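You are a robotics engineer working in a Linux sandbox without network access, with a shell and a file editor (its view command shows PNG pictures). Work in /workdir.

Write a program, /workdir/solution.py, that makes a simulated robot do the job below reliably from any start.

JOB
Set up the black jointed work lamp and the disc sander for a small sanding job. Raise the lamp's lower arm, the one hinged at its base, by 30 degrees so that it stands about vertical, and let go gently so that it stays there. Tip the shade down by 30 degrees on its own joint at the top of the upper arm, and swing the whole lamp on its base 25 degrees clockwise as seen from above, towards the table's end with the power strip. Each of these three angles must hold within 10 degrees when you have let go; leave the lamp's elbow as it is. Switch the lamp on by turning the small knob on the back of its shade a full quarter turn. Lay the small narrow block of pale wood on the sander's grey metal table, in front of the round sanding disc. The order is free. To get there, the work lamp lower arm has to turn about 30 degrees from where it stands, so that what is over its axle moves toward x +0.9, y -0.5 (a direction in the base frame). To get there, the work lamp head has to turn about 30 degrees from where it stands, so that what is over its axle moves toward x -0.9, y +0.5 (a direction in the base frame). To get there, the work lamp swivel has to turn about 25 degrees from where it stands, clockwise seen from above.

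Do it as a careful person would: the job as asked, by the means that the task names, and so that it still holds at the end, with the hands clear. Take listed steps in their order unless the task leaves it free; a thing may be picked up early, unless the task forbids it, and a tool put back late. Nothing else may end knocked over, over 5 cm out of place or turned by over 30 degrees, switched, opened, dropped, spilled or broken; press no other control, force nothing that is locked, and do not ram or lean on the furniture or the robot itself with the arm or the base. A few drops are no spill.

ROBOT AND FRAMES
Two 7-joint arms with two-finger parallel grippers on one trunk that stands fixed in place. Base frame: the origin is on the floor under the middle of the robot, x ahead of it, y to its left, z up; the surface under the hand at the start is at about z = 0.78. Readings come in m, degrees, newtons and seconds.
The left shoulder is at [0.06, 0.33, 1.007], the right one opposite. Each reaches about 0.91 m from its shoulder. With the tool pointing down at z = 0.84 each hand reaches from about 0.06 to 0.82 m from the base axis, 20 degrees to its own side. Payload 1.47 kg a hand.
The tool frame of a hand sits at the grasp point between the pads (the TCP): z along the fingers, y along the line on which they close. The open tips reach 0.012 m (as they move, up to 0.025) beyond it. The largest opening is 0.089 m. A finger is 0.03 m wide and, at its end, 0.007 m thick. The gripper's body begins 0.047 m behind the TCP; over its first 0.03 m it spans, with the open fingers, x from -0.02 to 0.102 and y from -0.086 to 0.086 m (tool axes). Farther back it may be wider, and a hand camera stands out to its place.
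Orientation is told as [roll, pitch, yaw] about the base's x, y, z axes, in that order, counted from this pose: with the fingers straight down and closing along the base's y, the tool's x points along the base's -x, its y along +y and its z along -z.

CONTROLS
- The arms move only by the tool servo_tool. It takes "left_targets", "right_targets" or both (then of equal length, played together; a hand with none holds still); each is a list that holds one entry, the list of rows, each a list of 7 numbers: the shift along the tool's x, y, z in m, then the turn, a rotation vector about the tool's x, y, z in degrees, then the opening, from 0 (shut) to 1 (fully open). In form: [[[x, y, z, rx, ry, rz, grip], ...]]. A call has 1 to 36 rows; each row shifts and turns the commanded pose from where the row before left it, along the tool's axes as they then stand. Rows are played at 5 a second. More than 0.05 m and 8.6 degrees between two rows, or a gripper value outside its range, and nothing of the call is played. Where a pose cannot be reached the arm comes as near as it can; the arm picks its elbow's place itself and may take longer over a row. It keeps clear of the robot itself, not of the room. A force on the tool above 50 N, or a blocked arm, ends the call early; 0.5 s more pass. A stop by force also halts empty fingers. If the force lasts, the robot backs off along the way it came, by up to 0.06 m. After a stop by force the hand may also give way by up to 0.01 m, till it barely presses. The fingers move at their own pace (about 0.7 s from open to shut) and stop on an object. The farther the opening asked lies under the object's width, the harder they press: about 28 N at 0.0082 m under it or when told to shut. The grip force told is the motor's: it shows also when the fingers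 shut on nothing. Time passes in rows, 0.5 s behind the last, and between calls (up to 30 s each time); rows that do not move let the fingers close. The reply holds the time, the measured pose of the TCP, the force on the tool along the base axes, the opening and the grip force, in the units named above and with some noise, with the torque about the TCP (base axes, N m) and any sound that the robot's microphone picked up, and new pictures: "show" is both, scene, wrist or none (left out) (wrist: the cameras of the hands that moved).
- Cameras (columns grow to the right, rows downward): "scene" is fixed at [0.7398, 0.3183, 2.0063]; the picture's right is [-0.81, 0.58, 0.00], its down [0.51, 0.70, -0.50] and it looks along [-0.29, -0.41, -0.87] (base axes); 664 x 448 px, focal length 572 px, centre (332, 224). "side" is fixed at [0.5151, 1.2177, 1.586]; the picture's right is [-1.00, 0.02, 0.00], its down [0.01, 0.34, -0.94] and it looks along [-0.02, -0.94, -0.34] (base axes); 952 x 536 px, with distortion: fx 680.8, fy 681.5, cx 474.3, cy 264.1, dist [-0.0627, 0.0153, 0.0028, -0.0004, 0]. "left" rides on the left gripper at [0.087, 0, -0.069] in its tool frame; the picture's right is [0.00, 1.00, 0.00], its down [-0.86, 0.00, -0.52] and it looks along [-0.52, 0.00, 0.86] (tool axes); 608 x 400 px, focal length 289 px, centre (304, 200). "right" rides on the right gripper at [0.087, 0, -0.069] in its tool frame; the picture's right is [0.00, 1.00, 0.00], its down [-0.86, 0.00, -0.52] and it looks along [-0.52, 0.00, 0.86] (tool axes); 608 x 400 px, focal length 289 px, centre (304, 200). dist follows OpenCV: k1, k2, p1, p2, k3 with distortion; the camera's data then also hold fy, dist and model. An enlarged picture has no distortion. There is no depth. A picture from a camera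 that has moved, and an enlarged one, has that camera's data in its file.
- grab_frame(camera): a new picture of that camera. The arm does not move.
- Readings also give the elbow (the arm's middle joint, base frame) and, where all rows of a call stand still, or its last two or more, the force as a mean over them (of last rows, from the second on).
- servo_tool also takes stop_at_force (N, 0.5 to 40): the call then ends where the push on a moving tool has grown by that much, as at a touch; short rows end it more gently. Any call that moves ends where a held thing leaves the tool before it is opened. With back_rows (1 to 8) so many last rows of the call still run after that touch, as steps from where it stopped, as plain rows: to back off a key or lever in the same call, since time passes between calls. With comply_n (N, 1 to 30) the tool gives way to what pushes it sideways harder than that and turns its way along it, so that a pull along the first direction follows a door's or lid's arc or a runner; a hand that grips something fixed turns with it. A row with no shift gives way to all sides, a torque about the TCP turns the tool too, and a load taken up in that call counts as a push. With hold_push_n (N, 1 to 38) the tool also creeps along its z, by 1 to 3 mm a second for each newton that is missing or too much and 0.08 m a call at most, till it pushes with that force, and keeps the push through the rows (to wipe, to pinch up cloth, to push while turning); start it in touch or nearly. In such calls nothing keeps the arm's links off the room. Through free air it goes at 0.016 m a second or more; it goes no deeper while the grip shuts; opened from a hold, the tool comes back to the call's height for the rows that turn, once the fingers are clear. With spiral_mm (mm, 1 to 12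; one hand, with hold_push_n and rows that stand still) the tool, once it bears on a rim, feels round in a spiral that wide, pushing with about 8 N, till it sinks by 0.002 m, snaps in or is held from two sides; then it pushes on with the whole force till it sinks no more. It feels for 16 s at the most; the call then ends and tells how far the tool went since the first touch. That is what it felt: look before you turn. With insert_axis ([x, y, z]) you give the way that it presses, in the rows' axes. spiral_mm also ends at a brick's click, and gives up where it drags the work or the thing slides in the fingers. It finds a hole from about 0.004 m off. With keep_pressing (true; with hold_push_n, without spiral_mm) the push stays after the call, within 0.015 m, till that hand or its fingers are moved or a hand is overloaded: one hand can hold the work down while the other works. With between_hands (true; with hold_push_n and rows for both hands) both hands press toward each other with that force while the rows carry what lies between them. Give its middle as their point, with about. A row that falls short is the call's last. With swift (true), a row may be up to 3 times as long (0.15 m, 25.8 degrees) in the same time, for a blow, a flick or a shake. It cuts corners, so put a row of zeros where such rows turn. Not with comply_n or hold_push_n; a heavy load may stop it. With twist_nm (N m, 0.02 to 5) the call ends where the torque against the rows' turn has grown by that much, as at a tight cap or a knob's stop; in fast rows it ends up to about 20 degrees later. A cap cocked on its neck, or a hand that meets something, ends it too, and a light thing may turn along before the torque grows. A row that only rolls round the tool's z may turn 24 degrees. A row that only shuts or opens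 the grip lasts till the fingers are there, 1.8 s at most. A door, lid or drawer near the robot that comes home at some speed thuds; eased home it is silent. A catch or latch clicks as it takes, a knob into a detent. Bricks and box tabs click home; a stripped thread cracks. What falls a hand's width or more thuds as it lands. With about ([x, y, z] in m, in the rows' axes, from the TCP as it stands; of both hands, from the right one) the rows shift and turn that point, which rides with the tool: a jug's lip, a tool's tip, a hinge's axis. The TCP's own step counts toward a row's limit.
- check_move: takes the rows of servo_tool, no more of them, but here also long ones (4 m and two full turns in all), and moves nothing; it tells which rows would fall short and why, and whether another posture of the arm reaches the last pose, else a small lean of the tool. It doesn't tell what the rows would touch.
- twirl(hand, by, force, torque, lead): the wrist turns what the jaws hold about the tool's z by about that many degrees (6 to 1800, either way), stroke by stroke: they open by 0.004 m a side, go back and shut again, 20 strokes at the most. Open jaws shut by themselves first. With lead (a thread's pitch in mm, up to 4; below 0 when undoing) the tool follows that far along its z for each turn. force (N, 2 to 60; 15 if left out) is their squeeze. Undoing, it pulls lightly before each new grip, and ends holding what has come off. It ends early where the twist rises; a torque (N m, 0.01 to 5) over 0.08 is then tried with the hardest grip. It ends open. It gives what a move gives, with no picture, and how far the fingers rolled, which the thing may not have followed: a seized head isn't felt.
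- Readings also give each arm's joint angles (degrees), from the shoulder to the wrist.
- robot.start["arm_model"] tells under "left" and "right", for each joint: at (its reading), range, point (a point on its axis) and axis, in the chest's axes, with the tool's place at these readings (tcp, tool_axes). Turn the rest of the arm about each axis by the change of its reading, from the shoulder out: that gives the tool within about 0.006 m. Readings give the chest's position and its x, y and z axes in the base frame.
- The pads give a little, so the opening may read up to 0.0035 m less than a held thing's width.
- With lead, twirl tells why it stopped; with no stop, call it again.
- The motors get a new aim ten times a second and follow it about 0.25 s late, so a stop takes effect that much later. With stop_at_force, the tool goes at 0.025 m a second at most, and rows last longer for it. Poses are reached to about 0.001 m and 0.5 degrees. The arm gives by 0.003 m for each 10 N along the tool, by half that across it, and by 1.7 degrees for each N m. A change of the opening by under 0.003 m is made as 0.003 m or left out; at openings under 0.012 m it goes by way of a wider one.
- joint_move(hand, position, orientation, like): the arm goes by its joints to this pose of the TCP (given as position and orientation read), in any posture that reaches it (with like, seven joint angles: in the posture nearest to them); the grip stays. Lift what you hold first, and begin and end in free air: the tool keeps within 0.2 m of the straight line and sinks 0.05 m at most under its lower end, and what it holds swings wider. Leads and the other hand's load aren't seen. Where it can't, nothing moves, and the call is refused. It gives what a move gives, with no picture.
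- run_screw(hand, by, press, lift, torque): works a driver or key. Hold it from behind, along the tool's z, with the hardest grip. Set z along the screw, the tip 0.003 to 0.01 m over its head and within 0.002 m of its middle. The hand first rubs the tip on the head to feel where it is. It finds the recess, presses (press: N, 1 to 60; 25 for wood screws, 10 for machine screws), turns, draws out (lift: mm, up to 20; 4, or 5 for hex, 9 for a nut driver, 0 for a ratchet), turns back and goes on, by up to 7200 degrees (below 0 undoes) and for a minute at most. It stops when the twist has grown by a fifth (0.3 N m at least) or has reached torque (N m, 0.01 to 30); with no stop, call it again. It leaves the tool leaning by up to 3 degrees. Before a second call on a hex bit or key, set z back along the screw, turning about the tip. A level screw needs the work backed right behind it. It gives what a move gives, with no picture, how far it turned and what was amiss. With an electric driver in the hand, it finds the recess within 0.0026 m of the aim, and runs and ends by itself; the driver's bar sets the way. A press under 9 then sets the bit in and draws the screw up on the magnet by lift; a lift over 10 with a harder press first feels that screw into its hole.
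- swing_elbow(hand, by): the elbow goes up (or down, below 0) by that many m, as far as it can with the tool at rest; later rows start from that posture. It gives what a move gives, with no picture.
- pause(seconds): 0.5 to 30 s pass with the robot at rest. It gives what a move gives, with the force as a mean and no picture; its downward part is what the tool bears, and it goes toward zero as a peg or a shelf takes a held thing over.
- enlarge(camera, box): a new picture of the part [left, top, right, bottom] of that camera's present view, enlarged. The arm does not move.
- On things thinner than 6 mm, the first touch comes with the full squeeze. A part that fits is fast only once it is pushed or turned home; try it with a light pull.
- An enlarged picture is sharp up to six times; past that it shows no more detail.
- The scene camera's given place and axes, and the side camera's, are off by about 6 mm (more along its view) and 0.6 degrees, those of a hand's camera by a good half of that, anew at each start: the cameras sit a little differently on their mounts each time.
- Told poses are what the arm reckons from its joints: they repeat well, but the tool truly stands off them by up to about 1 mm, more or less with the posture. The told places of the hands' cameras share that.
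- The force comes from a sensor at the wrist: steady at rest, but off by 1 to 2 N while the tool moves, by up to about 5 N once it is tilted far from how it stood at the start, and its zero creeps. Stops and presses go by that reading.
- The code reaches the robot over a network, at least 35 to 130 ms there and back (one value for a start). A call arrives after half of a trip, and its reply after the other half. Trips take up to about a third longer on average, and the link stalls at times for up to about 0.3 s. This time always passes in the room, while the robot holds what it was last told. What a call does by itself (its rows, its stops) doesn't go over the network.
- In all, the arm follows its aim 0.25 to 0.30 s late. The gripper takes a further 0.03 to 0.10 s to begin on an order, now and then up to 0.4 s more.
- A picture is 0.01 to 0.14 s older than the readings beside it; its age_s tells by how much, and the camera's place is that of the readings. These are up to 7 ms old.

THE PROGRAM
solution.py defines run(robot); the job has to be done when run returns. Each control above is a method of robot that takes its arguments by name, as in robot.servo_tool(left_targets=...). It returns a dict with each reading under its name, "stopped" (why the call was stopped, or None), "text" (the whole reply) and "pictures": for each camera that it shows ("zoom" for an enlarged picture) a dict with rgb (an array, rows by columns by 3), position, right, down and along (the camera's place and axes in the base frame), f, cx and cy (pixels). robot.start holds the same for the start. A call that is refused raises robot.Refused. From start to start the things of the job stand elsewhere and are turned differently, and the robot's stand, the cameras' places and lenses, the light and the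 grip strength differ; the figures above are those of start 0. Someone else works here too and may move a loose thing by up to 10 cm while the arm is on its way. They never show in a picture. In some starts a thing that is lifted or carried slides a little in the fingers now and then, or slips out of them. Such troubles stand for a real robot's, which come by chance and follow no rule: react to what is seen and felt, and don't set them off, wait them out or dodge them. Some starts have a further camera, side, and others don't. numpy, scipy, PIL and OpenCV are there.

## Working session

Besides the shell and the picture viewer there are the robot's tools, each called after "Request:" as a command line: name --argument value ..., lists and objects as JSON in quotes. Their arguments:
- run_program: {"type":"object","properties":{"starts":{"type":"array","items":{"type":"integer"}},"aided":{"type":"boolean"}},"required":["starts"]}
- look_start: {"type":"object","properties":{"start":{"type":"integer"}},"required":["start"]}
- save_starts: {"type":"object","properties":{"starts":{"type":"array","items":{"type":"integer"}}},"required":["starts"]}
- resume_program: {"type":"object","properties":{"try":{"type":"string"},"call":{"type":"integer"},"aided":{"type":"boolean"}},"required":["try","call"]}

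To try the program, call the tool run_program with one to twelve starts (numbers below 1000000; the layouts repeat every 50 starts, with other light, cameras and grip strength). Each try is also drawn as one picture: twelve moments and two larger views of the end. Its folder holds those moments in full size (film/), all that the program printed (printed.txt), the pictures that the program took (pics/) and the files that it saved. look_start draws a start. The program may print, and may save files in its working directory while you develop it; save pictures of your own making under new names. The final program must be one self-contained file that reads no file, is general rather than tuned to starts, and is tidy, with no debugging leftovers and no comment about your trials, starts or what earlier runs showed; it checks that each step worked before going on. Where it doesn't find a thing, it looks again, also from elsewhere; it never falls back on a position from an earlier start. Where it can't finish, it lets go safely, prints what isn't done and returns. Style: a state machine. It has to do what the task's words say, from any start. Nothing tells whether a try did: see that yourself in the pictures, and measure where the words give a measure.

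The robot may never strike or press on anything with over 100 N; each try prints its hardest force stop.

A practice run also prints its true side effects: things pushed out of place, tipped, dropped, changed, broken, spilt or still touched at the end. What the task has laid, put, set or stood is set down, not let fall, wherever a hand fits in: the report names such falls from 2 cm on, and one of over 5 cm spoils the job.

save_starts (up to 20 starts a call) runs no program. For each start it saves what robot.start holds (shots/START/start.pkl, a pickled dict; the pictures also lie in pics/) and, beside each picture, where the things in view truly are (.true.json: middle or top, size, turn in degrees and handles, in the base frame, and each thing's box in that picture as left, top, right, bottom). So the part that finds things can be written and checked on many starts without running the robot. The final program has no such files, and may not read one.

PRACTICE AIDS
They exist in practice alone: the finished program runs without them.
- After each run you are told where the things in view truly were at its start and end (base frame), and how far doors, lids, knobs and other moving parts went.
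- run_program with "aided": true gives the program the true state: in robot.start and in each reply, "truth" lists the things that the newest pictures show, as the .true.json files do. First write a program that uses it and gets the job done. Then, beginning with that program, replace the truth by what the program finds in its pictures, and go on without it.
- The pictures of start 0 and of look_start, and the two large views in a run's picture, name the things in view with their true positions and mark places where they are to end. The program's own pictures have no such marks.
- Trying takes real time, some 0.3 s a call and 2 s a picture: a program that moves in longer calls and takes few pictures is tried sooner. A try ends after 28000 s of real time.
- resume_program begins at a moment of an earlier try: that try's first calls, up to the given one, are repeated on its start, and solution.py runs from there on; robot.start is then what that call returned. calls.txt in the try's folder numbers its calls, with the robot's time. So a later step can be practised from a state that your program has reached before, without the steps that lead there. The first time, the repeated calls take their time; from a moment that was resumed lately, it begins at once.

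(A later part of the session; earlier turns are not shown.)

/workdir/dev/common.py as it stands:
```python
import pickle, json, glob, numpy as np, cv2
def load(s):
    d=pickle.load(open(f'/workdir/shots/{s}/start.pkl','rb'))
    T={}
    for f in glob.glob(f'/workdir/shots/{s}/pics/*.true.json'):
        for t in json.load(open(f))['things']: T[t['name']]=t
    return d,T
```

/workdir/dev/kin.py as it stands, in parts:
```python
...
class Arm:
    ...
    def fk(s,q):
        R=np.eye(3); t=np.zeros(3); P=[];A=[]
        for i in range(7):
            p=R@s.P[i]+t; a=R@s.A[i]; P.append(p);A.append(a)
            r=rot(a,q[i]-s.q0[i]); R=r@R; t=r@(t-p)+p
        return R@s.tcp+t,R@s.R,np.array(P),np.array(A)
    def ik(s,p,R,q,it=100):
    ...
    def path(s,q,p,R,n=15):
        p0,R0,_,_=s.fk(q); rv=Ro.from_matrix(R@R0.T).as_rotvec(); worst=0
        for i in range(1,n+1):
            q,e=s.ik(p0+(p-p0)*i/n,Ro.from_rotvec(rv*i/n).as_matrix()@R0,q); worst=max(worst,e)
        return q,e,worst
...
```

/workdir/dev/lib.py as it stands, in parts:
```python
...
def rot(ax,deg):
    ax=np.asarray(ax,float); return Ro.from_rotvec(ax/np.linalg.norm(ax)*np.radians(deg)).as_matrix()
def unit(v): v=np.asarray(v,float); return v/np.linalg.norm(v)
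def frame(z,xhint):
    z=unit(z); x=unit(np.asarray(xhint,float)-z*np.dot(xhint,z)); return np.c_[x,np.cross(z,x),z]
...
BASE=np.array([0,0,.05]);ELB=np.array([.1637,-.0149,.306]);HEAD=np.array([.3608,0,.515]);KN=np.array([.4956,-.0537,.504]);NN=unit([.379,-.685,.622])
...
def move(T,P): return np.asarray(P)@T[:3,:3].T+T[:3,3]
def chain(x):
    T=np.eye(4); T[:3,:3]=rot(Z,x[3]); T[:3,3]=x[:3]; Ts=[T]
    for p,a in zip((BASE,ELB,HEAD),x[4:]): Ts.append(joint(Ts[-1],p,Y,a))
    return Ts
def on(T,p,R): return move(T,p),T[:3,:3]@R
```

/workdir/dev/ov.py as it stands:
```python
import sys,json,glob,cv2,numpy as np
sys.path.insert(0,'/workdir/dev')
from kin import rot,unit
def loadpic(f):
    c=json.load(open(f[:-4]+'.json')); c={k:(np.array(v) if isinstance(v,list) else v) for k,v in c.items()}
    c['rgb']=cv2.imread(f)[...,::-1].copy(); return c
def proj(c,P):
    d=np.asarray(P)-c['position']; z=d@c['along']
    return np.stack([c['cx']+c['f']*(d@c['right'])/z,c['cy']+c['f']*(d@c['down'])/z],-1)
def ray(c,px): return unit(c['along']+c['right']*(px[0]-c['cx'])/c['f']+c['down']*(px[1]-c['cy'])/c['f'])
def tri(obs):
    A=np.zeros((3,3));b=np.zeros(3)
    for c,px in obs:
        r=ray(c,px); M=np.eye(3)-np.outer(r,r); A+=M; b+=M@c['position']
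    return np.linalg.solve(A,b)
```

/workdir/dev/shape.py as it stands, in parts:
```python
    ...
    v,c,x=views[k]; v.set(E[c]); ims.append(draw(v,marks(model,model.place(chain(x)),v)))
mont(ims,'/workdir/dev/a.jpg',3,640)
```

Request:
resume_program --try "005_start0" --call 12 --aided true

```text
start 0: the program ran to its end; ended at 31 s after 5 calls; force stops 0; side effects: worklamp lower is still touched; picture: runs/006_start0/film.png
truly, at the start (base frame, m): work lamp lower arm middle [0.778, -0.126, 0.997], turned to 0.0 degrees (shut -35.0, open 10.0); work lamp head middle [0.471, 0.056, 1.24], turned to 0.0 degrees (shut -40.0, open 40.0); work lamp swivel middle [0.865, -0.19, 0.824], turned to 22.0 degrees (shut -46.0, open 40.0); work lamp switch middle [0.47, 0.122, 1.29], turned to 0.0 degrees (shut 0.0, open 90.0); wood scrap middle [0.512, -0.256, 0.793], turned 86.0 degrees; disc sander table middle [0.434, 0.148, 0.859], turned to 0.0 degrees (shut 0.0, open 22.0); disc sander disc middle [0.503, 0.16, 0.913], turned to 0.0 degrees (shut 0.0, open 360.0); work lamp upper arm middle [0.616, -0.033, 1.224], turned to 0.0 degrees (shut -40.0, open 15.0); power strip switch middle [0.415, 0.528, 0.838], turned to 36.0 degrees (shut 0.0, open 36.0)
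truly, at the end (base frame, m): work lamp lower arm middle [0.797, -0.107, 0.998], turned to -0.1 degrees (shut -35.0, open 10.0); work lamp head middle [0.544, 0.145, 1.241], turned to 0.3 degrees (shut -40.0, open 40.0); work lamp swivel middle [0.865, -0.19, 0.824], turned to 7.8 degrees (shut -46.0, open 40.0); work lamp switch middle [0.56, 0.209, 1.29], turned to 0.0 degrees (shut 0.0, open 90.0); wood scrap middle [0.512, -0.256, 0.793], turned 86.0 degrees; disc sander table middle [0.434, 0.148, 0.859], turned to 0.0 degrees (shut 0.0, open 22.0); work lamp upper arm middle [0.663, 0.023, 1.224], turned to 0.1 degrees (shut -40.0, open 15.0); maple coaster blank middle [0.6, -0.3, 0.788], turned -180.0 degrees; disc sander switch middle [0.452, -0.075, 0.83], turned to -0.0 degrees (shut 0.0, open 36.0); disc sander disc middle [0.503, 0.16, 0.913], turned to 0.0 degrees (shut 0.0, open 360.0); rotary tool box middle [0.852, 0.255, 0.822], turned 176.0 degrees; oak coaster blank middle [0.63, -0.42, 0.788], turned -170.0 degrees; power strip switch middle [0.415, 0.528, 0.838], turned to 36.0 degrees (shut 0.0, open 36.0)
truly, parts that move: work lamp lower arm turns from -35 (shut) to 10 (open) degrees: 0 at the start, -0.1 to 0.1 on the way, -0.1 at the end; work lamp head turns from -40 (shut) to 40 (open) degrees: 0 at the start, 0 to 0.3 on the way, 0.3 at the end; work lamp swivel turns from -46 (shut) to 40 (open) degrees: 22 at the start, 7.4 to 22 on the way, 7.8 at the end; work lamp switch turns from 0 (shut) to 90 (open) degrees: 0 at the start, 0 to 0 on the way, 0 at the end; disc sander table turns from 0 (shut) to 22 (open) degrees: 0 at the start, 0 to 0 on the way, 0 at the end; disc sander disc turns from 0 (shut) to 360 (open) degrees: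 0 at the start, 0 to 0 on the way, 0 at the end; work lamp upper arm turns from -40 (shut) to 15 (open) degrees: 0 at the start, 0 to 0.1 on the way, 0.1 at the end; power strip switch turns from 0 (shut) to 36 (open) degrees: 36 at the start, 36 to 36 on the way, 36 at the end
 right t 30.3 p [ 0.798  -0.1061  0.9994] err 0.0192 9.1 F [-4.2 12.2 -3.7] T [-0.36  0.01  0.02] open 0.0335 28.0 q [ 149 -110  -78   98  -12  -32 -135] lamp [7.8, -0.1, 0.1, 0.2, 0.0] stopped in row 2 (right hand): the arm was blocked (forearm on something outside); the commanded pose is now the measured one []
{'stopped': 'stopped in row 2 (right hand): the arm was blocked (forearm on something outside); the commanded pose is now the measured one', 't': 30.3, "right joints allow a turn about the tool's z of": [330.0, -140.0], 'the right forearm leant on something, up to 53 N': '', 'hardest press of base, trunk or arm so far': '58 N', 'stops so far': 3, 'stopped in row 2 (right hand)': 'the arm was blocked (forearm on something outside); the commanded pose is now the measured one'} [0.3259, -0.43, 0.918]
every row is in reach
every row is in reach
every row is in reach
every row is in reach
```

```bash
cd /workdir; cat > dev/crop.py <<'E'
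import cv2,numpy as np
def crop(f,box,S=3,step=20,gamma=.75,im=None):
    im=cv2.imread(f) if im is None else im; x0,y0,x1,y1=box
    im=cv2.resize(im[y0:y1,x0:x1],None,fx=S,fy=S,interpolation=cv2.INTER_CUBIC); im=(255*(im/255.)**gamma).astype(np.uint8)
    for x in range(-(-x0//step)*step,x1,step):
        cv2.putText(im,str(x),(int((x-x0)*S)-10,10),0,.35,(0,0,255),1)
        for y in range(-(-y0//step)*step,y1,step): cv2.circle(im,(int((x-x0)*S),int((y-y0)*S)),1,(0,0,255),-1)
    for y in range(-(-y0//step)*step,y1,step): cv2.putText(im,str(y),(0,int((y-y0)*S)+4),0,.35,(0,0,255),1)
    return im
def side(ims,out='/workdir/dev/a.jpg'):
    H=max(i.shape[0] for i in ims); cv2.imwrite(out,np.hstack([np.pad(i,((0,H-i.shape[0]),(0,4),(0,0))) for i in ims]),[1,92])
E
python3 - <<'E'
import sys; sys.path.insert(0,'/workdir/dev')
from crop import *
r='/workdir/runs/'
side([crop(r+'003_start0/pics/032_right.png',(150,170,350,400)),crop(r+'003_start0/pics/022_right.png',(160,180,330,400),3),crop(r+'003_start0/pics/000_right.png',(390,110,608,370),3)])
E
```

```text
(no output)
```

View /workdir/dev/a.jpg

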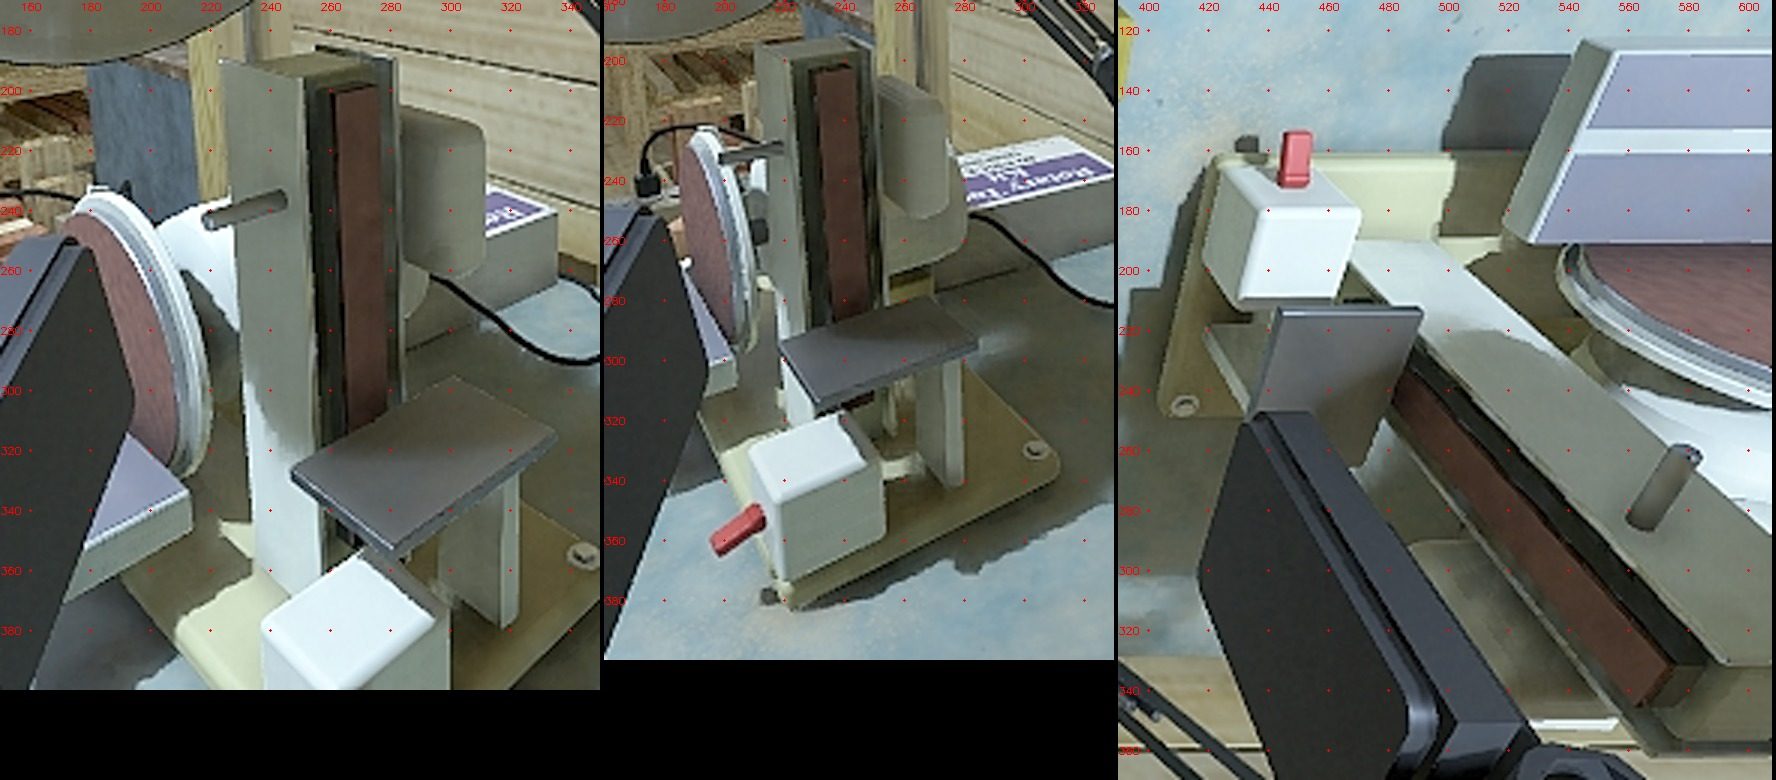

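```bash
cd /workdir; python3 - <<'E'
import sys; sys.path.insert(0,'/workdir/dev')
from ov import *
np.set_printoptions(precision=3,suppress=True)
r='/workdir/runs/003_start0/pics/'
a,b,c=[loadpic(r+n+'_right.png') for n in('032','022','000')]
for n,o in {'belt table near-right':[(a,(281,354)),(b,(231,315)),(c,(443,213))],'belt table near-left':[(a,(247,326)),(b,(218,295)),(c,(491,213))],'belt table far-right':[(a,(335,313)),(b,(284,293))],
 'col top near right':[(a,(251,194)),(b,(222,197)),(c,(593,332))],'col top near left':[(a,(223,189)),(b,(210,194))],'col top far right':[(a,(282,190)),(b,(249,196)),(c,(570,361))],
 'pin':[(a,(219,243)),(b,(199,232)),(c,(580,261))],'sw box':[(a,(256,399)),(b,(218,345)),(c,(439,179))],'red':[(b,(197,362)),(c,(449,156))],'cover top':[(a,(311,213)),(b,(274,218))],'base':[(b,(222,382)),(c,(421,162))],'base2':[(b,(312,337)),(c,(403,248))],
 'disc top':[(a,(180,237)),(b,(192,224))]}.items(): print(n,tri(o))
for px in [(553,127),(528,191)]:
    d=ray(c,px); print(c['position']+d*(0.862-c['position'][2])/d[2])
c=loadpic(r+'000_left.png')
for px in [(116,126),(254,126),(250,194),(138,194)]:
    d=ray(c,px); print(c['position']+d*(0.862-c['position'][2])/d[2])
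from crop import *
side([crop(r+'000_left.png',(90,110,300,270),4),crop(r+'002_left.png',(410,10,608,170),4)])
E
```

```text
belt table near-right [ 0.496 -0.112  0.926]
belt table near-left [ 0.497 -0.036  0.926]
belt table far-right [ 0.604 -0.114  0.935]
col top near right [ 0.522 -0.025  1.115]
col top near left [0.521 0.042 1.113]
col top far right [ 0.579 -0.022  1.111]
pin [ 0.479 -0.009  1.051]
sw box [ 0.471 -0.096  0.863]
red [ 0.438 -0.075  0.828]
cover top [ 0.62  -0.049  1.071]
base [ 0.471 -0.101  0.783]
base2 [ 0.679 -0.102  0.789]
disc top [0.512 0.205 0.999]
[0.373 0.052 0.862]
[0.486 0.059 0.862]
[0.371 0.043 0.862]
[0.371 0.254 0.862]
[0.491 0.236 0.862]
[0.491 0.041 0.862]
```

View /workdir/dev/a.jpg

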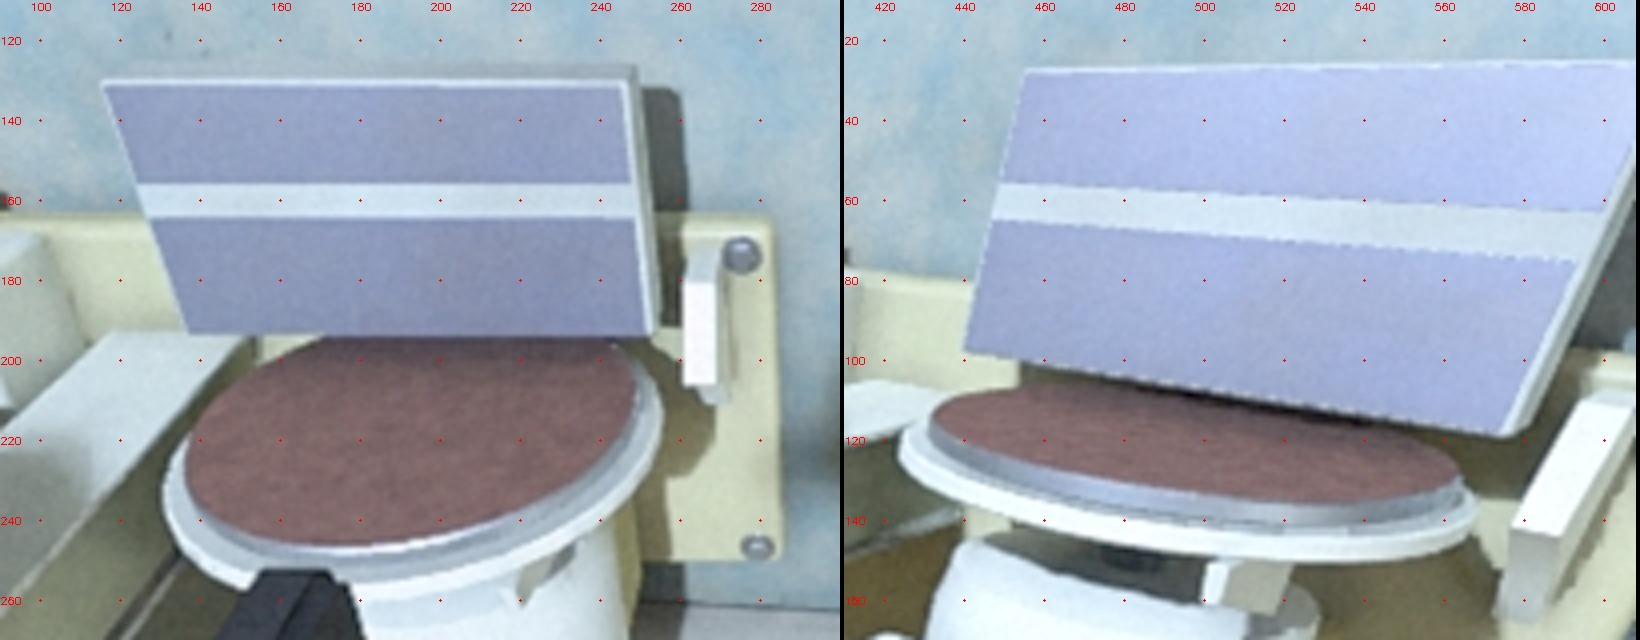

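```bash
cd /workdir; cat > dev/plan.py <<'E'
import sys; sys.path.insert(0,'/workdir/dev')
from common import *
from lib import *
np.set_printoptions(precision=3,suppress=True,linewidth=170)
def rod(a,th):
    K=np.array([[0,-a[2],a[1]],[a[2],0,-a[0]],[-a[1],a[0],0]]); return np.eye(3)+np.sin(th)*K+(1-np.cos(th))*K@K
import kin
kin.rot=lambda a,d: rod(a,np.radians(d))
from kin import Arm
d0,_=load(0); AL,AR=Arm(d0,'left'),Arm(d0,'right')
BOX=np.array([[.496,.605,-.114,-.036,.935],[.52,.585,-.03,.045,1.115],[.585,.63,-.05,.03,1.075],[.475,.52,-.015,0,1.055],[.44,.53,-.1,-.045,.865],[.5,.52,.06,.26,1.01],[.55,.73,.09,.23,1.0],[.376,.492,.055,.24,.875],[.3,1,-.9,.6,.83]])
def links(arm,q):
    p,R,P,A=arm.fk(q); sh,el,wr=P[1],P[3],P[5]
    k=wr+A[4]*((el-wr)@A[4])
    seg=[(sh,P[2],.065),(P[2],el,.065),(el,k,.06),(k,wr,.055),(wr,p-R[:,2]*.247,.05),(p-R[:,2]*.28,p-R[:,2]*.09,.045),(p+R@[.08,0,-.08],p+R@[.085,0,-.07],.025),(p+R@[0,-.06,-.07],p+R@[0,.06,-.07],.025)]
    pts=np.vstack([np.linspace(a,b,7) for a,b,r in seg]); rs=np.repeat([s[2] for s in seg],7); return pts,rs
def clear(arm,q,b,x=None,nlink=8):
    pts,rs=links(arm,q); o=pts-[b[0]-.865,b[1]+.19,0]
    dx=np.maximum(np.maximum(BOX[:,0]-o[:,:1],o[:,:1]-BOX[:,1]),0); dy=np.maximum(np.maximum(BOX[:,2]-o[:,1:2],o[:,1:2]-BOX[:,3]),0); dz=np.maximum(o[:,2:]-BOX[:,4],0)
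    c=(np.sqrt(dx**2+dy**2+dz**2).min(1)-rs).min()
    if x is not None:
        Ts=chain(x); dome=move(Ts[3],KN-NN*.15); cap=move(Ts[3],KN-NN*.02)
        m=nlink*7
        c=min(c,(np.linalg.norm(pts-dome,axis=1)-.1-rs)[:m].min(),(np.linalg.norm(pts-cap,axis=1)-.04-rs)[:m].min())
    return c
def margin(arm,q): return np.minimum(q-arm.rng[:,0],arm.rng[:,1]-q).min()
STANDS=[(.865,-.19),(.815,-.09),(.815,-.24),(.865,-.04),(.915,-.14),(.915,-.29)]
E
cat > dev/p1.py <<'E'
from plan import *
rng=np.random.default_rng(0)
d=unit(ELB-BASE)
for cam,delta,pitch in [(1,-20,0),(-1,-20,0),(-1,-25,15)]:
  G=frame(rot(d,delta)@-Y,d*cam)@rot(Y,-pitch*cam); g=BASE+d*.21
  traj=[(0,0),(0,-6),(-12,-6),(-25,-6),(-25,-18),(-25,-30)]
  def run(b,q):
    xs=[[*b,.78,148.6+s,l,0,0] for s,l in traj]
    p,Q=on(chain(xs[0])[1],g,G); q,e=AR.ik(p-Q[:,2]*.09,Q,q); q0=q
    if e>.002: return None
    c=clear(AR,q,b,xs[0]); m=margin(AR,q); E=0
    for x in xs:
        q,e,w=AR.path(q,*on(chain(x)[1],g,G),3); c=min(c,clear(AR,q,b,x)); m=min(m,margin(AR,q)); E=max(E,w)
    return c,m,E,q0,q
  res=[]
  for i in range(150):
    r=run(STANDS[0],rng.uniform(AR.rng[:,0],AR.rng[:,1]))
    if r and r[2]<.002 and r[1]>8: res.append(r)
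  res.sort(key=lambda r:-r[0]); print(cam,delta,pitch,on(chain([0,0,0,148.6,0,0,0])[1],g,G)[1][:,2])
  for r in res[:5]:
    o=[run(b,r[3]) for b in STANDS]
    print('  ',r[3].round(),r[4].round(),' | '.join('%.3f %d %.3f'%x[:3] if x else '-' for x in o))
E
cd dev; time python3 p1.py 2>/dev/null
```

```text
1 -20 0 [0.734 0.653 0.187]
   [  6.  54. -12.  98. -39. -85.  -7.] [  7.  56.   3.  76.  -7. -43.  -0.] -0.009 10 0.000 | -0.013 10 0.000 | -0.010 1 0.000 | -0.022 19 0.000 | -0.007 19 0.000 | 0.001 0 0.024
   [ 120. -107.  -95.  119.  -39.  -19. -102.] [157. -89. -86.  78.   3. -41. -98.] -0.028 9 0.000 | -0.022 1 0.000 | -0.029 9 0.000 | 0.006 0 0.052 | -0.021 0 0.013 | -0.035 0 0.000
   [-60. 106.  84. 119. -43. -20. -98.] [-23.  87.  91.  78.   3. -41. -95.] -0.032 12 0.000 | -0.025 20 0.000 | -0.032 11 0.000 | -0.028 16 0.000 | -0.032 9 0.000 | -0.040 0 0.000
   [ 121. -104.  -98.  117.  -49.  -21.  -91.] [157. -84. -93.  78.   2. -41. -89.] -0.038 11 0.000 | -0.030 0 0.000 | -0.039 11 0.000 | 0.003 0 0.052 | -0.021 0 0.013 | -0.036 0 0.000
   [-59. 104.  82. 117. -49. -21. -91.] [-23.  84.  87.  78.   2. -41. -89.] -0.038 13 0.000 | -0.030 23 0.000 | -0.039 13 0.000 | -0.033 19 0.000 | -0.039 9 0.000 | -0.044 0 0.000
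-1 -20 0 [0.734 0.653 0.187]
   [ 120. -108.  -94.  120.  -34.  -19.   72.] [157. -91. -82.  78.   4. -41.  77.] -0.022 8 0.000 | -0.017 1 0.000 | -0.023 8 0.000 | 0.007 0 0.057 | -0.021 0 0.013 | -0.027 1 0.000
   [ 120. -107.  -95.  120.  -38.  -19.   76.] [157. -89. -85.  78.   4. -41.  80.] -0.026 8 0.000 | -0.020 1 0.000 | -0.027 8 0.000 | 0.007 0 0.053 | -0.021 0 0.013 | -0.032 0 0.000
   [-59. 105.  83. 118. -47. -20.  86.] [-23.  85.  88.  78.   3. -41.  89.] -0.036 13 0.000 | -0.028 22 0.000 | -0.036 12 0.000 | -0.031 18 0.000 | -0.036 9 0.000 | -0.044 0 0.000
   [-40.  67.  49. 105. -63. -54. 141.] [-17.  68.  56.  78.  -2. -41. 128.] -0.044 21 0.000 | -0.054 31 0.000 | -0.043 24 0.000 | -0.055 34 0.000 | -0.047 0 0.000 | -0.040 0 0.026
   [ 123.  -99. -102.  114.  -60.  -25.  105.] [ 158.  -79. -102.   78.    1.  -41.  102.] -0.049 11 0.000 | -0.037 0 0.000 | -0.049 15 0.000 | 0.004 0 0.056 | -0.021 0 0.013 | -0.036 0 0.000
-1 -25 15 [0.87  0.494 0.008]
   [-123.  -92.   89.  113.    2.  -86. -118.] [-141.  -63.  114.   72.  -41.  -32.  -94.] 0.027 9 0.000 | 0.027 18 0.000 | -0.009 0 0.000 | 0.027 23 0.000 | 0.027 14 0.000 | 0.027 0 0.002
   [-123.  -99.   84.  113.    5.  -85. -111.] [-140.  -67.  106.   70.  -43.  -34.  -84.] 0.027 9 0.000 | 0.027 16 0.000 | -0.009 0 0.000 | 0.027 17 0.000 | 0.027 13 0.000 | 0.027 0 0.002
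   [-124.  -79.   99.  113.   -5.  -85. -133.] [-145.  -56.  128.   76.  -34.  -28. -113.] 0.027 9 0.000 | 0.027 18 0.000 | -0.042 0 0.000 | 0.027 29 0.000 | 0.027 16 0.000 | 0.027 0 0.002
   [  55.  106. -102.  114.    9.  -85. -103.] [ 40.  72. -83.  68. -43. -37. -74.] 0.027 10 0.000 | 0.027 10 0.000 | -0.009 0 0.000 | 0.027 12 0.000 | 0.027 13 0.000 | 0.027 7 0.000
   [-132.  -57.  121.  115.  -16.  -82. -159.] [-152.  -49.  148.   81.  -18.  -25. -145.] 0.020 13 0.000 | 0.010 5 0.000 | -0.042 3 0.000 | 0.018 5 0.000 | 0.023 15 0.000 | 0.013 0 0.002
real	0m24.157s
user	0m24.308s
sys	0m0.044s
```

```bash
cd /workdir/dev; cat > p2.py <<'E'
from plan import *
print('contact posture clearance',clear(AR,np.array([149,-110,-78,98,-12,-32,-135.]),(.865,-.19)), AR.fk(np.array([149,-110,-78,98,-12,-32,-135.]))[2][[3,5]])
BOX[-1,4]=.7
d=unit(ELB-BASE)
traj=[(0,0),(-12,0),(-25,0),(-25,-15),(-25,-31)]
for s in (.22,.25):
 for delta in (-10,-20,-28):
  for pitch in (15,25,35):
   cam=-1
   G=frame(rot(d,delta)@-Y,d*cam)@rot(Y,-pitch*cam); g=BASE+d*s-G[:,2]*.005
   def run(b,q):
    xs=[[*b,.78,148.6+s,l,0,0] for s,l in traj]
    p,Q=on(chain(xs[0])[1],g,G); q,e=AR.ik(p-Q[:,2]*.08,Q,q); q0=q
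    c=clear(AR,q,b,xs[0]); m=margin(AR,q); E=e
    for x in xs:
        q,e,w=AR.path(q,*on(chain(x)[1],g,G),3); c=min(c,clear(AR,q,b,x)); m=min(m,margin(AR,q)); E=max(E,w)
    return c,m,E,q0,q
   best=None
   for q in ([6,30,-10,90,-40,-50,170],[6,30,-10,90,-40,-50,-170],[0,30,30,90,-40,-50,120],[40,40,-60,100,0,-60,-140],[-20,40,60,100,-60,-40,120],[120,-80,-95,120,-40,-19,72],[10,20,0,70,-90,-30,-100]):
    o=[run(b,np.array(q,float)) for b in STANDS]
    sc=min(x[0] for x in o)-3*np.mean([x[2] for x in o])+min(x[1] for x in o)*.0005
    if best is None or sc>best[0]: best=(sc,o)
   o=best[1]
   print(s,delta,pitch,o[0][3].round(),o[0][4].round(),' | '.join('%.3f %d %.3f'%x[:3] for x in o))
E
time python3 p2.py 2>/dev/null
```

```text
contact posture clearance 0.002864826830061229 [[ 0.326 -0.43   0.917]
 [ 0.547 -0.163  0.975]]
0.22 -10 15 [   7.   37.  -15.  104.  -56.  -64. -175.] [  -3.   51.    4.   64.  -71.  -23. -122.] 0.041 0 0.000 | 0.041 0 0.000 | 0.041 0 0.000 | 0.041 0 0.000 | 0.041 0 0.000 | 0.041 0 0.033
0.22 -10 25 [   7.   27.  -13.  110.  -59.  -49. -172.] [ -20.   50.   40.   75.  -43.    1. -172.] 0.027 0 0.000 | 0.027 0 0.000 | 0.027 0 0.000 | 0.027 0 0.000 | 0.027 0 0.000 | 0.027 0 0.013
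0.22 -10 35 [-33.  23.  39. 116. -54. -21. 172.] [  2.  41.  12.  71.  17.  15. 148.] 0.010 2 0.000 | 0.007 30 0.000 | -0.006 0 0.000 | 0.010 13 0.000 | 0.010 3 0.000 | 0.010 0 0.000
0.22 -20 15 [  30.   42.  -37.  113.  -32.  -74. -175.] [  16.   46.  -17.   79.  -30.  -24. -145.] 0.007 0 0.000 | 0.007 0 0.000 | 0.007 0 0.000 | 0.007 0 0.000 | 0.007 0 0.000 | 0.007 0 0.000
0.22 -20 25 [  36.   32.  -40.  119.  -35.  -58. -175.] [   4.   41.    6.   80.  -21.   -6. -168.] 0.002 0 0.000 | 0.002 0 0.000 | 0.002 0 0.000 | 0.002 0 0.000 | 0.002 0 0.000 | 0.002 0 0.000
0.22 -20 35 [  60.   37.  -69.  117.  -45.  -50. -152.] [   1.   41.   13.   73.  -18.   11. -173.] -0.016 1 0.000 | -0.016 3 0.000 | -0.016 4 0.000 | -0.016 5 0.000 | -0.016 0 0.000 | -0.016 0 0.000
0.22 -28 15 [  41.   46.  -43.  118.  -16.  -77. -175.] [  29.   47.  -30.   83.   -5.  -22. -156.] -0.030 0 0.000 | -0.030 0 0.000 | -0.030 0 0.000 | -0.016 0 0.000 | -0.029 0 0.000 | -0.030 0 0.000
0.22 -28 25 [  50.   37.  -49.  124.  -19.  -62. -175.] [  24.   42.  -18.   80.    5.   -6. -174.] -0.021 0 0.000 | -0.021 0 0.000 | -0.021 0 0.000 | -0.021 0 0.000 | -0.021 0 0.000 | -0.021 0 0.000
0.22 -28 35 [  68.   38.  -69.  124.  -28.  -47. -159.] [  20.   41.  -13.   74.   -2.   11. -171.] -0.040 3 0.000 | -0.040 2 0.000 | -0.040 5 0.000 | -0.039 8 0.000 | -0.040 5 0.000 | -0.040 0 0.000
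0.25 -10 15 [   6.   32.  -13.  108.  -57.  -62. -175.] [ -20.   53.   38.   67.  -80.   -8. -136.] 0.025 0 0.000 | 0.025 0 0.000 | 0.025 0 0.000 | 0.025 0 0.000 | 0.025 0 0.000 | 0.025 0 0.040
0.25 -10 25 [-29.  24.  31. 115. -59. -35. 175.] [-10.  42.  30.  77.   8.   2. 148.] 0.011 0 0.000 | 0.011 3 0.000 | 0.010 0 0.000 | 0.011 1 0.000 | 0.011 0 0.000 | 0.011 6 0.000
0.25 -10 35 [-41.  20.  49. 117. -57. -18. 175.] [  5.  40.   8.  68.  20.  19. 148.] 0.008 0 0.000 | 0.008 26 0.000 | -0.023 0 0.000 | 0.008 10 0.000 | 0.008 0 0.006 | 0.008 0 0.000
0.25 -20 15 [  34.   37.  -39.  117.  -33.  -72. -175.] [  13.   43.  -12.   78.  -32.  -20. -146.] 0.003 0 0.000 | 0.003 0 0.000 | 0.003 0 0.000 | 0.003 0 0.000 | 0.003 0 0.000 | 0.003 0 0.000
0.25 -20 25 [  58.   42.  -69.  119.  -36.  -65. -155.] [  -1.   40.   12.   76.  -33.   -1. -159.] -0.012 16 0.000 | -0.012 9 0.000 | -0.012 15 0.000 | -0.012 6 0.000 | -0.012 3 0.000 | -0.012 3 0.000
0.25 -20 35 [  46.   17.  -43.  123.  -39.  -35. -175.] [   1.   40.   13.   70.  -16.   15. -175.] -0.017 0 0.000 | -0.017 0 0.000 | -0.017 0 0.000 | -0.017 0 0.000 | -0.017 0 0.003 | -0.017 0 0.000
0.25 -28 15 [  45.   41.  -46.  121.  -17.  -75. -175.] [  28.   44.  -27.   82.   -6.  -18. -159.] -0.019 0 0.000 | -0.019 0 0.000 | -0.019 0 0.000 | -0.017 0 0.000 | -0.018 0 0.000 | -0.019 0 0.000
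0.25 -28 25 [  65.   42.  -68.  125.  -21.  -62. -161.] [  23.   40.  -17.   78.   -6.   -3. -166.] -0.034 9 0.000 | -0.034 0 0.000 | -0.034 10 0.000 | -0.034 4 0.000 | -0.034 4 0.000 | -0.034 10 0.000
0.25 -28 35 [  68.   25.  -62.  127.  -22.  -40. -175.] [  22.   40.  -17.   70.    4.   15. -175.] -0.043 0 0.000 | -0.043 0 0.000 | -0.043 0 0.000 | -0.043 0 0.000 | -0.043 0 0.004 | -0.043 0 0.000
real	0m38.278s
user	0m38.357s
sys	0m0.060s
```

```bash
cd /workdir/dev; cat > p3.py <<'E'
from plan import *
BOX[-1,4]=.7
traj=[(0,0),(-12,0),(-25,0),(-25,15),(-25,31)]
ST=STANDS+[(.915,-.04),(.765,-.14)]
for roll in (-40,-20,0,20):
  for beta in (0,20,35,50):
   F=frame(-NN,np.cross(Z,NN))@rot(Z,roll)
   G=F@rot(Y,-beta); g=KN-NN*.015
   def run(b):
    xs=[[*b,.78,148.6+s,0,0,h] for s,h in traj]
    T=chain(xs[0])[3]
    q,e,w=AL.path(AL.q0,*on(T,KN+NN*.08,F),6)
    p,Q=on(T,g,G); q,e,w=AL.path(q,p-Q[:,2]*.06,Q,4); q0=q
    c=clear(AL,q,b,xs[0],5); m=margin(AL,q); E=e
    for x in xs:
        q,e,w=AL.path(q,*on(chain(x)[3],g,G),3); c=min(c,clear(AL,q,b,x,5)); m=min(m,margin(AL,q)); E=max(E,w)
    return c,m,E,q0,q
   o=[run(b) for b in ST]
   print(roll,beta,on(chain([0,0,0,148.6,0,0,0])[3],g,G)[1][:,2],o[0][3].round(),o[0][4].round(),'|'.join('%d %d %d'%(x[0]*1000,x[1],x[2]*1000) for x in o))
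E
time python3 p3.py 2>/dev/null
```

```text
-40 0 [-0.033 -0.782 -0.622] [ 106.  -44.  -60.   85.    1.   83. -102.] [ 147.  -63.  -95.   37.    4.  102. -153.] 121 22 70|118 20 60|141 18 32|98 20 105|103 17 112|128 4 91|86 18 137|90 0 47
-40 20 [ 0.236 -0.61  -0.757] [ 91. -37. -46.  91.  -8.  77. -95.] [ 171.  -63. -109.   -3.   -0.  110. -151.] 147 0 50|112 0 60|161 27 0|127 12 55|131 15 61|143 0 48|119 16 83|161 31 0
-40 35 [ 0.421 -0.43  -0.798] [ 80. -33. -34.  95. -18.  75. -87.] [ 105.  -55.  -76.  100.   -5.   43. -146.] 161 28 0|161 31 0|161 31 0|143 0 61|151 3 20|159 3 19|142 0 38|161 37 0
-40 50 [ 0.578 -0.222 -0.785] [ 73. -30. -23.  97. -29.  76. -77.] [  96.  -49.  -72.  114.  -10.   22. -138.] 160 37 0|160 41 0|160 46 0|160 33 0|160 32 0|160 0 0|160 30 0|160 49 0
-20 0 [-0.033 -0.782 -0.622] [ 111.  -50.  -57.   85.   -8.   83. -116.] [ 147.  -63.  -95.   37.    4.  102. -173.] 121 2 70|118 0 60|141 0 32|98 0 104|103 1 112|127 4 92|87 0 136|90 0 47
-20 20 [ 0.293 -0.676 -0.676] [  92.  -48.  -43.  101.  -17.   69. -108.] [ 170.  -65. -103.   -3.   -0.  109. -171.] 144 0 58|118 0 66|161 16 0|135 0 44|139 0 49|151 0 33|130 0 72|161 19 0
-20 35 [ 0.516 -0.542 -0.663] [ 80. -46. -32. 111. -26.  61. -98.] [ 109.  -75.  -70.  104.  -21.   39. -157.] 157 18 0|157 20 0|157 23 0|157 14 0|160 0 66|157 13 0|150 0 23|157 26 0
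-20 50 [ 0.705 -0.371 -0.605] [ 69. -44. -21. 118. -36.  55. -86.] [ 103.  -72.  -73.  118.  -31.   14. -146.] 149 29 0|149 29 0|149 37 0|149 22 0|149 21 0|149 22 0|149 17 0|149 32 0
0 0 [-0.033 -0.782 -0.622] [ 116.  -56.  -54.   84.  -16.   85. -130.] [ 160.  -82.  -21.   32.  -68.  116. -175.] 121 0 70|118 0 60|141 0 32|89 0 106|103 0 112|126 0 92|89 0 138|116 0 73
0 20 [ 0.31  -0.75  -0.585] [  97.  -59.  -43.  108.  -25.   63. -121.] [ 166.  -60.   -5.   -3.  -90.  110. -175.] 160 0 93|151 0 0|151 2 0|142 0 42|142 0 44|151 0 25|94 0 71|151 5 0
0 35 [ 0.546 -0.665 -0.51 ] [  84.  -59.  -35.  122.  -35.   49. -111.] [ 116.  -93.  -64.  103.  -32.   42. -172.] 134 2 0|134 4 0|134 8 0|134 0 0|134 0 0|134 0 0|52 0 19|134 10 0
0 50 [ 0.744 -0.535 -0.4  ] [ 70. -56. -27. 133. -46.  36. -96.] [ 112.  -96.  -69.  116.  -43.   18. -164.] 124 11 0|124 8 0|123 19 0|124 4 0|124 2 0|124 7 0|124 0 0|123 10 0
20 0 [-0.033 -0.782 -0.622] [ 121.  -61.  -51.   84.  -24.   87. -145.] [ 171.  -99.   10.   60.  -91.  125. -175.] 93 0 70|5 0 60|97 0 35|40 0 107|93 0 128|125 0 101|59 0 139|115 0 17
20 20 [ 0.287 -0.821 -0.493] [ 103.  -70.  -43.  112.  -34.   61. -136.] [ 173. -113.   12.   78.  -90.  108. -175.] 66 0 9|52 0 0|116 0 0|3 0 46|50 0 48|132 0 31|9 0 77|113 0 4
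20 35 [ 0.506 -0.786 -0.356] [  92.  -72.  -41.  129.  -44.   42. -126.] [ 137. -116.  -39.   96.  -59.   62. -175.] 119 0 26|118 0 33|115 0 10|-40 0 11|24 0 28|119 0 23|-26 0 41|117 0 24
20 50 [ 0.691 -0.696 -0.195] [  77.  -67.  -40.  142.  -59.   20. -108.] [ 124. -116.  -57.  112.  -56.   31. -175.] 108 0 30|116 0 45|103 0 10|119 0 55|117 0 46|106 0 22|-37 0 35|107 0 30
real	0m12.250s
user	0m12.336s
sys	0m0.056s
```

```bash
cd /workdir/dev; cat > p4.py <<'E'
from plan import *
import sys
BOX[-1,4]=.7
d=unit(ELB-BASE)
def near(arm,p,Q,seed):
    q,e=arm.ik(p,Q,seed)
    for _ in range(6): q,e=arm.ik(p,Q,q+.6*(seed-q))
    return q,e
ST=[(.865,-.19),(.815,-.09),(.815,-.24),(.865,-.04),(.915,-.14),(.915,-.24),(.915,-.29)]
def run(b,seed,s,delta,pitch,cam,traj):
    G=frame(rot(d,delta)@-Y,d*cam)@rot(Y,-pitch*cam); g=BASE+d*s-G[:,2]*.005
    xs=[[*b,.78,148.6+s,l,0,0] for s,l in traj]
    p,Q=on(chain(xs[0])[1],g,G); q,e=near(AR,p-Q[:,2]*.07,Q,np.array(seed,float)); q0=q
    c=clear(AR,q,b,xs[0]); m=margin(AR,q); E=e; ez=AR.fk(q)[2][3][2]
    for x in xs:
        q,e,w=AR.path(q,*on(chain(x)[1],g,G),3); c=min(c,clear(AR,q,b,x)); m=min(m,margin(AR,q)); E=max(E,w); ez=min(ez,AR.fk(q)[2][3][2])
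    return c,m,E,q0,q,ez
def show(seed,s,delta,pitch,cam,traj):
    o=[run(b,seed,s,delta,pitch,cam,traj) for b in ST]
    print(s,delta,pitch,o[0][3].round().astype(int),o[0][4].round().astype(int),'ez %.2f'%min(x[5] for x in o),'|'.join('%d %d %d'%(x[0]*1000,x[1],x[2]*1000) for x in o))
if __name__=='__main__':
  for seed in ([40,50,-60,110,-30,-60,-145],[30,50,-45,100,-30,-50,-150]):
    print('both',seed)
    for delta in (-5,-12):
      for pitch in (12,22): show(seed,.24,delta,pitch,-1,[(0,0),(-12,0),(-25,0),(-25,-15),(-25,-31)])
    print('raise')
    for delta in (-12,-20,-26):
      for pitch in (12,22): show(seed,.24,delta,pitch,-1,[(-25,0),(-25,-15),(-25,-31)])
E
time python3 p4.py 2>/dev/null
```

```text
both [40, 50, -60, 110, -30, -60, -145]
0.24 -5 12 [  31   55  -57   91  -45  -84 -149] [  7  63 -31  40 -71 -40 -90] ez 0.98 46 10 0|46 15 0|-2 1 0|46 22 0|46 0 3|46 13 39|56 0 44
0.24 -5 22 [  38   48  -62   96  -54  -74 -146] [  8  64 -39  27 -91 -42 -62] ez 1.05 31 20 22|31 23 0|1 12 0|31 6 0|31 0 7|31 20 61|31 16 65
0.24 -12 12 [  37   54  -58  101  -36  -83 -154] [  13   51  -25   65  -56  -33 -115] ez 1.07 30 11 0|30 8 0|-14 2 0|30 12 0|30 17 0|30 7 0|30 10 26
0.24 -12 22 [  45   46  -64  106  -45  -71 -151] [ -22   51   42   72  -64    1 -152] ez 1.09 15 22 0|15 17 0|-4 15 0|15 12 0|15 0 0|15 0 0|15 18 49
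raise
0.24 -12 12 [  64   55  -66  112   -7  -54 -160] [  15   53  -30   64  -56  -34 -111] ez 1.07 2 14 0|2 13 0|2 12 0|2 16 0|2 17 0|2 7 0|2 19 26
0.24 -12 22 [  71   49  -71  113  -17  -38 -154] [ -21   51   42   72  -63    1 -153] ez 1.09 -6 20 0|-6 21 0|-6 17 0|-6 10 0|-6 0 0|-6 0 0|-6 24 49
0.24 -20 12 [  71   62  -68  113   10  -50 -162] [  23   48  -32   76  -35  -29 -130] ez 1.03 -3 12 0|-3 13 0|-3 10 0|-3 18 0|-3 15 0|-3 15 0|-3 15 0
0.24 -20 22 [  78   58  -75  114   -1  -34 -155] [   2   41    5   76  -43   -7 -145] ez 1.07 -3 20 0|-3 24 0|-3 17 0|-3 14 0|-3 7 0|-3 12 0|-3 10 0
0.24 -26 12 [  75   70  -70  111   23  -44 -163] [  31   48  -37   81  -17  -25 -141] ez 0.99 -3 12 0|-2 17 0|-5 10 0|-2 21 0|-2 15 0|-2 13 0|-2 13 0
0.24 -26 22 [  82   67  -77  113    9  -29 -153] [  18   41  -16   79  -24   -9 -150] ez 1.04 -18 21 0|-18 24 0|-18 18 0|-18 18 0|-18 11 0|-18 16 0|-18 18 0
both [30, 50, -45, 100, -30, -50, -150]
0.24 -5 12 [  25   49  -46   92  -51  -79 -155] [  4  60 -18  42 -79 -36 -94] ez 0.98 46 10 0|46 1 0|31 5 0|46 9 0|46 0 3|46 17 39|56 0 45
0.24 -5 22 [  31   41  -49   97  -60  -67 -152] [  8  64 -39  27 -91 -43 -62] ez 1.05 31 21 22|31 12 0|31 12 0|31 2 0|31 0 7|31 25 61|31 21 64
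0.24 -12 12 [  31   48  -47  102  -41  -79 -162] [   7   49  -11   68  -55  -29 -126] ez 1.07 30 1 0|30 0 0|19 0 0|30 0 0|30 6 0|30 7 0|30 11 26
0.24 -12 22 [  38   38  -51  108  -49  -65 -159] [ -19   49   38   73  -56   -1 -157] ez 1.09 15 11 0|15 4 0|15 4 0|15 3 0|15 0 0|15 0 0|15 22 49
raise
0.24 -12 12 [  60   48  -56  113   -5  -53 -172] [   9   50  -17   66  -56  -30 -121] ez 1.07 2 3 0|2 0 0|2 0 0|2 5 0|2 6 0|2 7 0|2 9 26
0.24 -12 22 [  68   44  -63  114  -10  -37 -167] [ -20   49   38   73  -56   -1 -157] ez 1.05 -6 7 0|-6 9 0|-6 1 0|-6 4 0|-6 0 0|-6 0 0|-6 0 4
0.24 -20 12 [  67   55  -59  112   13  -51 -174] [  19   46  -24   78  -30  -27 -141] ez 1.03 -3 0 0|-3 0 0|-3 0 0|-3 7 0|-3 4 0|-3 4 0|-3 5 0
0.24 -20 22 [  76   54  -68  114    6  -34 -167] [   3   41    5   78  -34   -8 -154] ez 1.07 -3 8 0|-3 14 0|-3 2 0|-3 8 0|-3 2 0|-3 7 0|-3 7 0
0.24 -26 12 [  72   63  -61  110   26  -47 -175] [  28   47  -31   82  -12  -25 -151] ez 0.99 -19 0 0|-15 3 0|-18 0 0|-2 12 0|-14 4 0|-16 2 0|-14 3 0
0.24 -26 22 [  81   63  -73  112   17  -30 -165] [  19   41  -15   80  -15   -9 -158] ez 1.04 -18 10 0|-18 16 0|-18 4 0|-18 13 0|-18 6 0|-18 9 0|-18 8 0
real	0m4.395s
user	0m4.501s
sys	0m0.060s
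```

```bash
cd /workdir/dev; cat > p5.py <<'E'
from p4 import *
tr=[(0,0),(-5,-6),(-12,-12),(-25,-12),(-25,-21),(-25,-31)]
for seed in ([40,52,-60,105,-35,-75,-150],):
    print('below',seed)
    for s in (.2,.25):
     for delta in (-8,-14,-20):
      for pitch in (3,12): show(seed,s,delta,pitch,-1,tr)
for seed in ([40,52,-60,105,-35,-75,30],[25,50,-40,100,-35,-75,20]):
    print('top',seed)
    for s in (.19,.25):
     for delta in (-8,-14,-20):
      for pitch in (8,): show(seed,s,delta,pitch,1,tr)
E
time python3 p5.py 2>/dev/null
```

```text
below [40, 52, -60, 105, -35, -75, -150]
0.2 -8 3 [  22   68  -51   79  -32  -91 -153] [  17   64  -38   63  -32  -50 -124] ez 0.94 73 4 0|73 5 0|54 0 0|73 17 0|63 0 11|59 0 15|53 0 22
0.2 -8 12 [  29   61  -56   90  -38  -85 -152] [  16   61  -39   59  -51  -43 -108] ez 0.98 60 10 0|71 14 0|-2 0 0|71 21 0|71 5 0|71 0 24|66 0 29
0.2 -14 3 [  27   67  -50   88  -25  -91 -157] [  22   61  -37   72  -22  -47 -134] ez 0.93 62 4 0|62 6 0|47 0 0|61 8 0|62 16 0|61 10 0|61 0 15
0.2 -14 12 [  34   60  -55   98  -30  -84 -156] [  21   55  -36   71  -41  -38 -121] ez 1.05 46 10 0|57 13 0|-14 0 0|57 16 0|57 21 0|57 13 0|52 11 13
0.2 -20 3 [  31   66  -49   94  -17  -91 -161] [  27   59  -36   78  -11  -43 -144] ez 1.01 45 4 0|42 2 0|33 0 6|41 0 0|44 8 0|45 9 0|45 7 0
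0.2 -20 12 [  38   60  -54  104  -22  -83 -159] [  25   52  -34   79  -27  -33 -134] ez 1.06 35 11 0|41 10 0|-25 1 0|41 12 0|41 18 0|41 14 0|33 11 0
0.25 -8 3 [  28   60  -54   88  -35  -91 -153] [  17   60  -39   60  -38  -46 -117] ez 0.97 60 3 0|68 7 0|36 0 0|68 17 0|68 0 0|68 0 7|66 0 25
0.25 -8 12 [  35   54  -59   96  -41  -84 -151] [ 13  59 -38  49 -64 -40 -93] ez 1.01 49 10 0|62 17 0|-10 1 0|62 23 0|62 1 0|62 12 33|54 0 38
0.25 -14 3 [  33   59  -53   96  -28  -91 -157] [  22   56  -38   70  -29  -43 -128] ez 1.05 46 4 0|59 8 0|27 0 0|59 13 0|59 15 0|59 7 0|55 5 0
0.25 -14 12 [  40   53  -59  104  -34  -83 -155] [  17   51  -32   65  -54  -32 -111] ez 1.08 39 12 0|53 13 0|-18 2 0|53 17 0|53 22 0|53 13 0|36 10 23
0.25 -20 3 [  37   59  -52  102  -20  -90 -161] [  27   54  -37   77  -17  -39 -140] ez 1.06 35 4 0|46 4 0|21 0 0|45 3 0|46 13 0|46 7 0|36 4 0
0.25 -20 12 [  45   52  -59  111  -25  -82 -159] [  22   47  -31   76  -37  -27 -129] ez 1.09 31 13 0|45 10 0|-25 3 0|45 12 0|45 19 0|45 14 0|24 10 0
top [40, 52, -60, 105, -35, -75, 30]
0.19 -8 8 [ 25  65 -53  84 -35 -88  27] [ 17  63 -39  63 -40 -47  62] ez 0.95 71 7 0|74 9 0|26 0 0|74 20 0|70 1 5|65 0 10|59 0 23
0.19 -14 8 [ 30  64 -52  92 -27 -88  23] [ 22  59 -37  73 -30 -43  51] ez 0.99 55 7 0|61 10 0|13 0 0|61 21 0|61 18 0|61 12 0|61 10 0
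0.19 -20 8 [ 34  64 -51  98 -19 -87  20] [ 27  56 -36  79 -18 -39  40] ez 1.03 42 7 0|45 11 0|2 0 0|45 22 0|45 19 0|45 12 0|45 9 0
0.25 -8 8 [ 32  57 -57  93 -38 -88  28] [ 15  59 -39  56 -51 -42  73] ez 0.99 52 7 0|64 12 0|4 0 0|64 22 0|64 18 0|64 10 26|64 0 31
0.25 -14 8 [ 37  56 -57 101 -31 -87  24] [ 21  53 -36  69 -41 -37  60] ez 1.07 41 8 0|56 13 0|-9 0 0|56 23 0|56 18 0|56 10 0|42 7 0
0.25 -20 8 [ 41  55 -56 107 -23 -86  20] [ 26  50 -36  77 -27 -33  46] ez 1.08 31 9 0|48 14 0|-22 0 0|48 24 0|48 19 0|46 11 0|27 7 0
top [25, 50, -40, 100, -35, -75, 20]
0.19 -8 8 [ 18  59 -40  85 -44 -83  20] [ 12  59 -25  65 -43 -43  52] ez 0.95 74 12 0|74 15 0|39 2 0|74 25 0|70 1 5|65 0 10|59 0 23
0.19 -14 8 [ 22  58 -39  93 -36 -83  14] [ 16  55 -23  75 -30 -40  39] ez 0.99 61 11 0|61 14 0|28 2 0|61 24 0|61 22 0|61 15 0|61 13 0
0.19 -20 8 [ 26  57 -38  99 -27 -84   9] [ 20  53 -23  80 -15 -37  27] ez 1.04 44 11 0|32 13 0|17 1 0|29 24 0|43 21 0|45 15 0|45 12 0
0.25 -8 8 [ 25  49 -43  95 -46 -82  20] [ 10  55 -23  59 -55 -38  64] ez 0.99 64 13 0|64 19 0|33 4 0|64 27 0|64 22 0|64 14 26|64 0 31
0.25 -14 8 [ 29  48 -42 103 -38 -81  14] [ 14  50 -21  72 -40 -34  47] ez 1.07 56 13 0|56 18 0|25 4 0|56 27 0|56 23 0|56 15 0|56 11 0
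0.25 -20 8 [ 32  47 -41 109 -29 -81   9] [ 20  47 -22  79 -21 -31  31] ez 1.09 48 13 0|34 18 0|16 4 0|37 26 0|48 23 0|48 15 0|48 11 0
real	0m8.426s
user	0m8.521s
sys	0m0.066s
```

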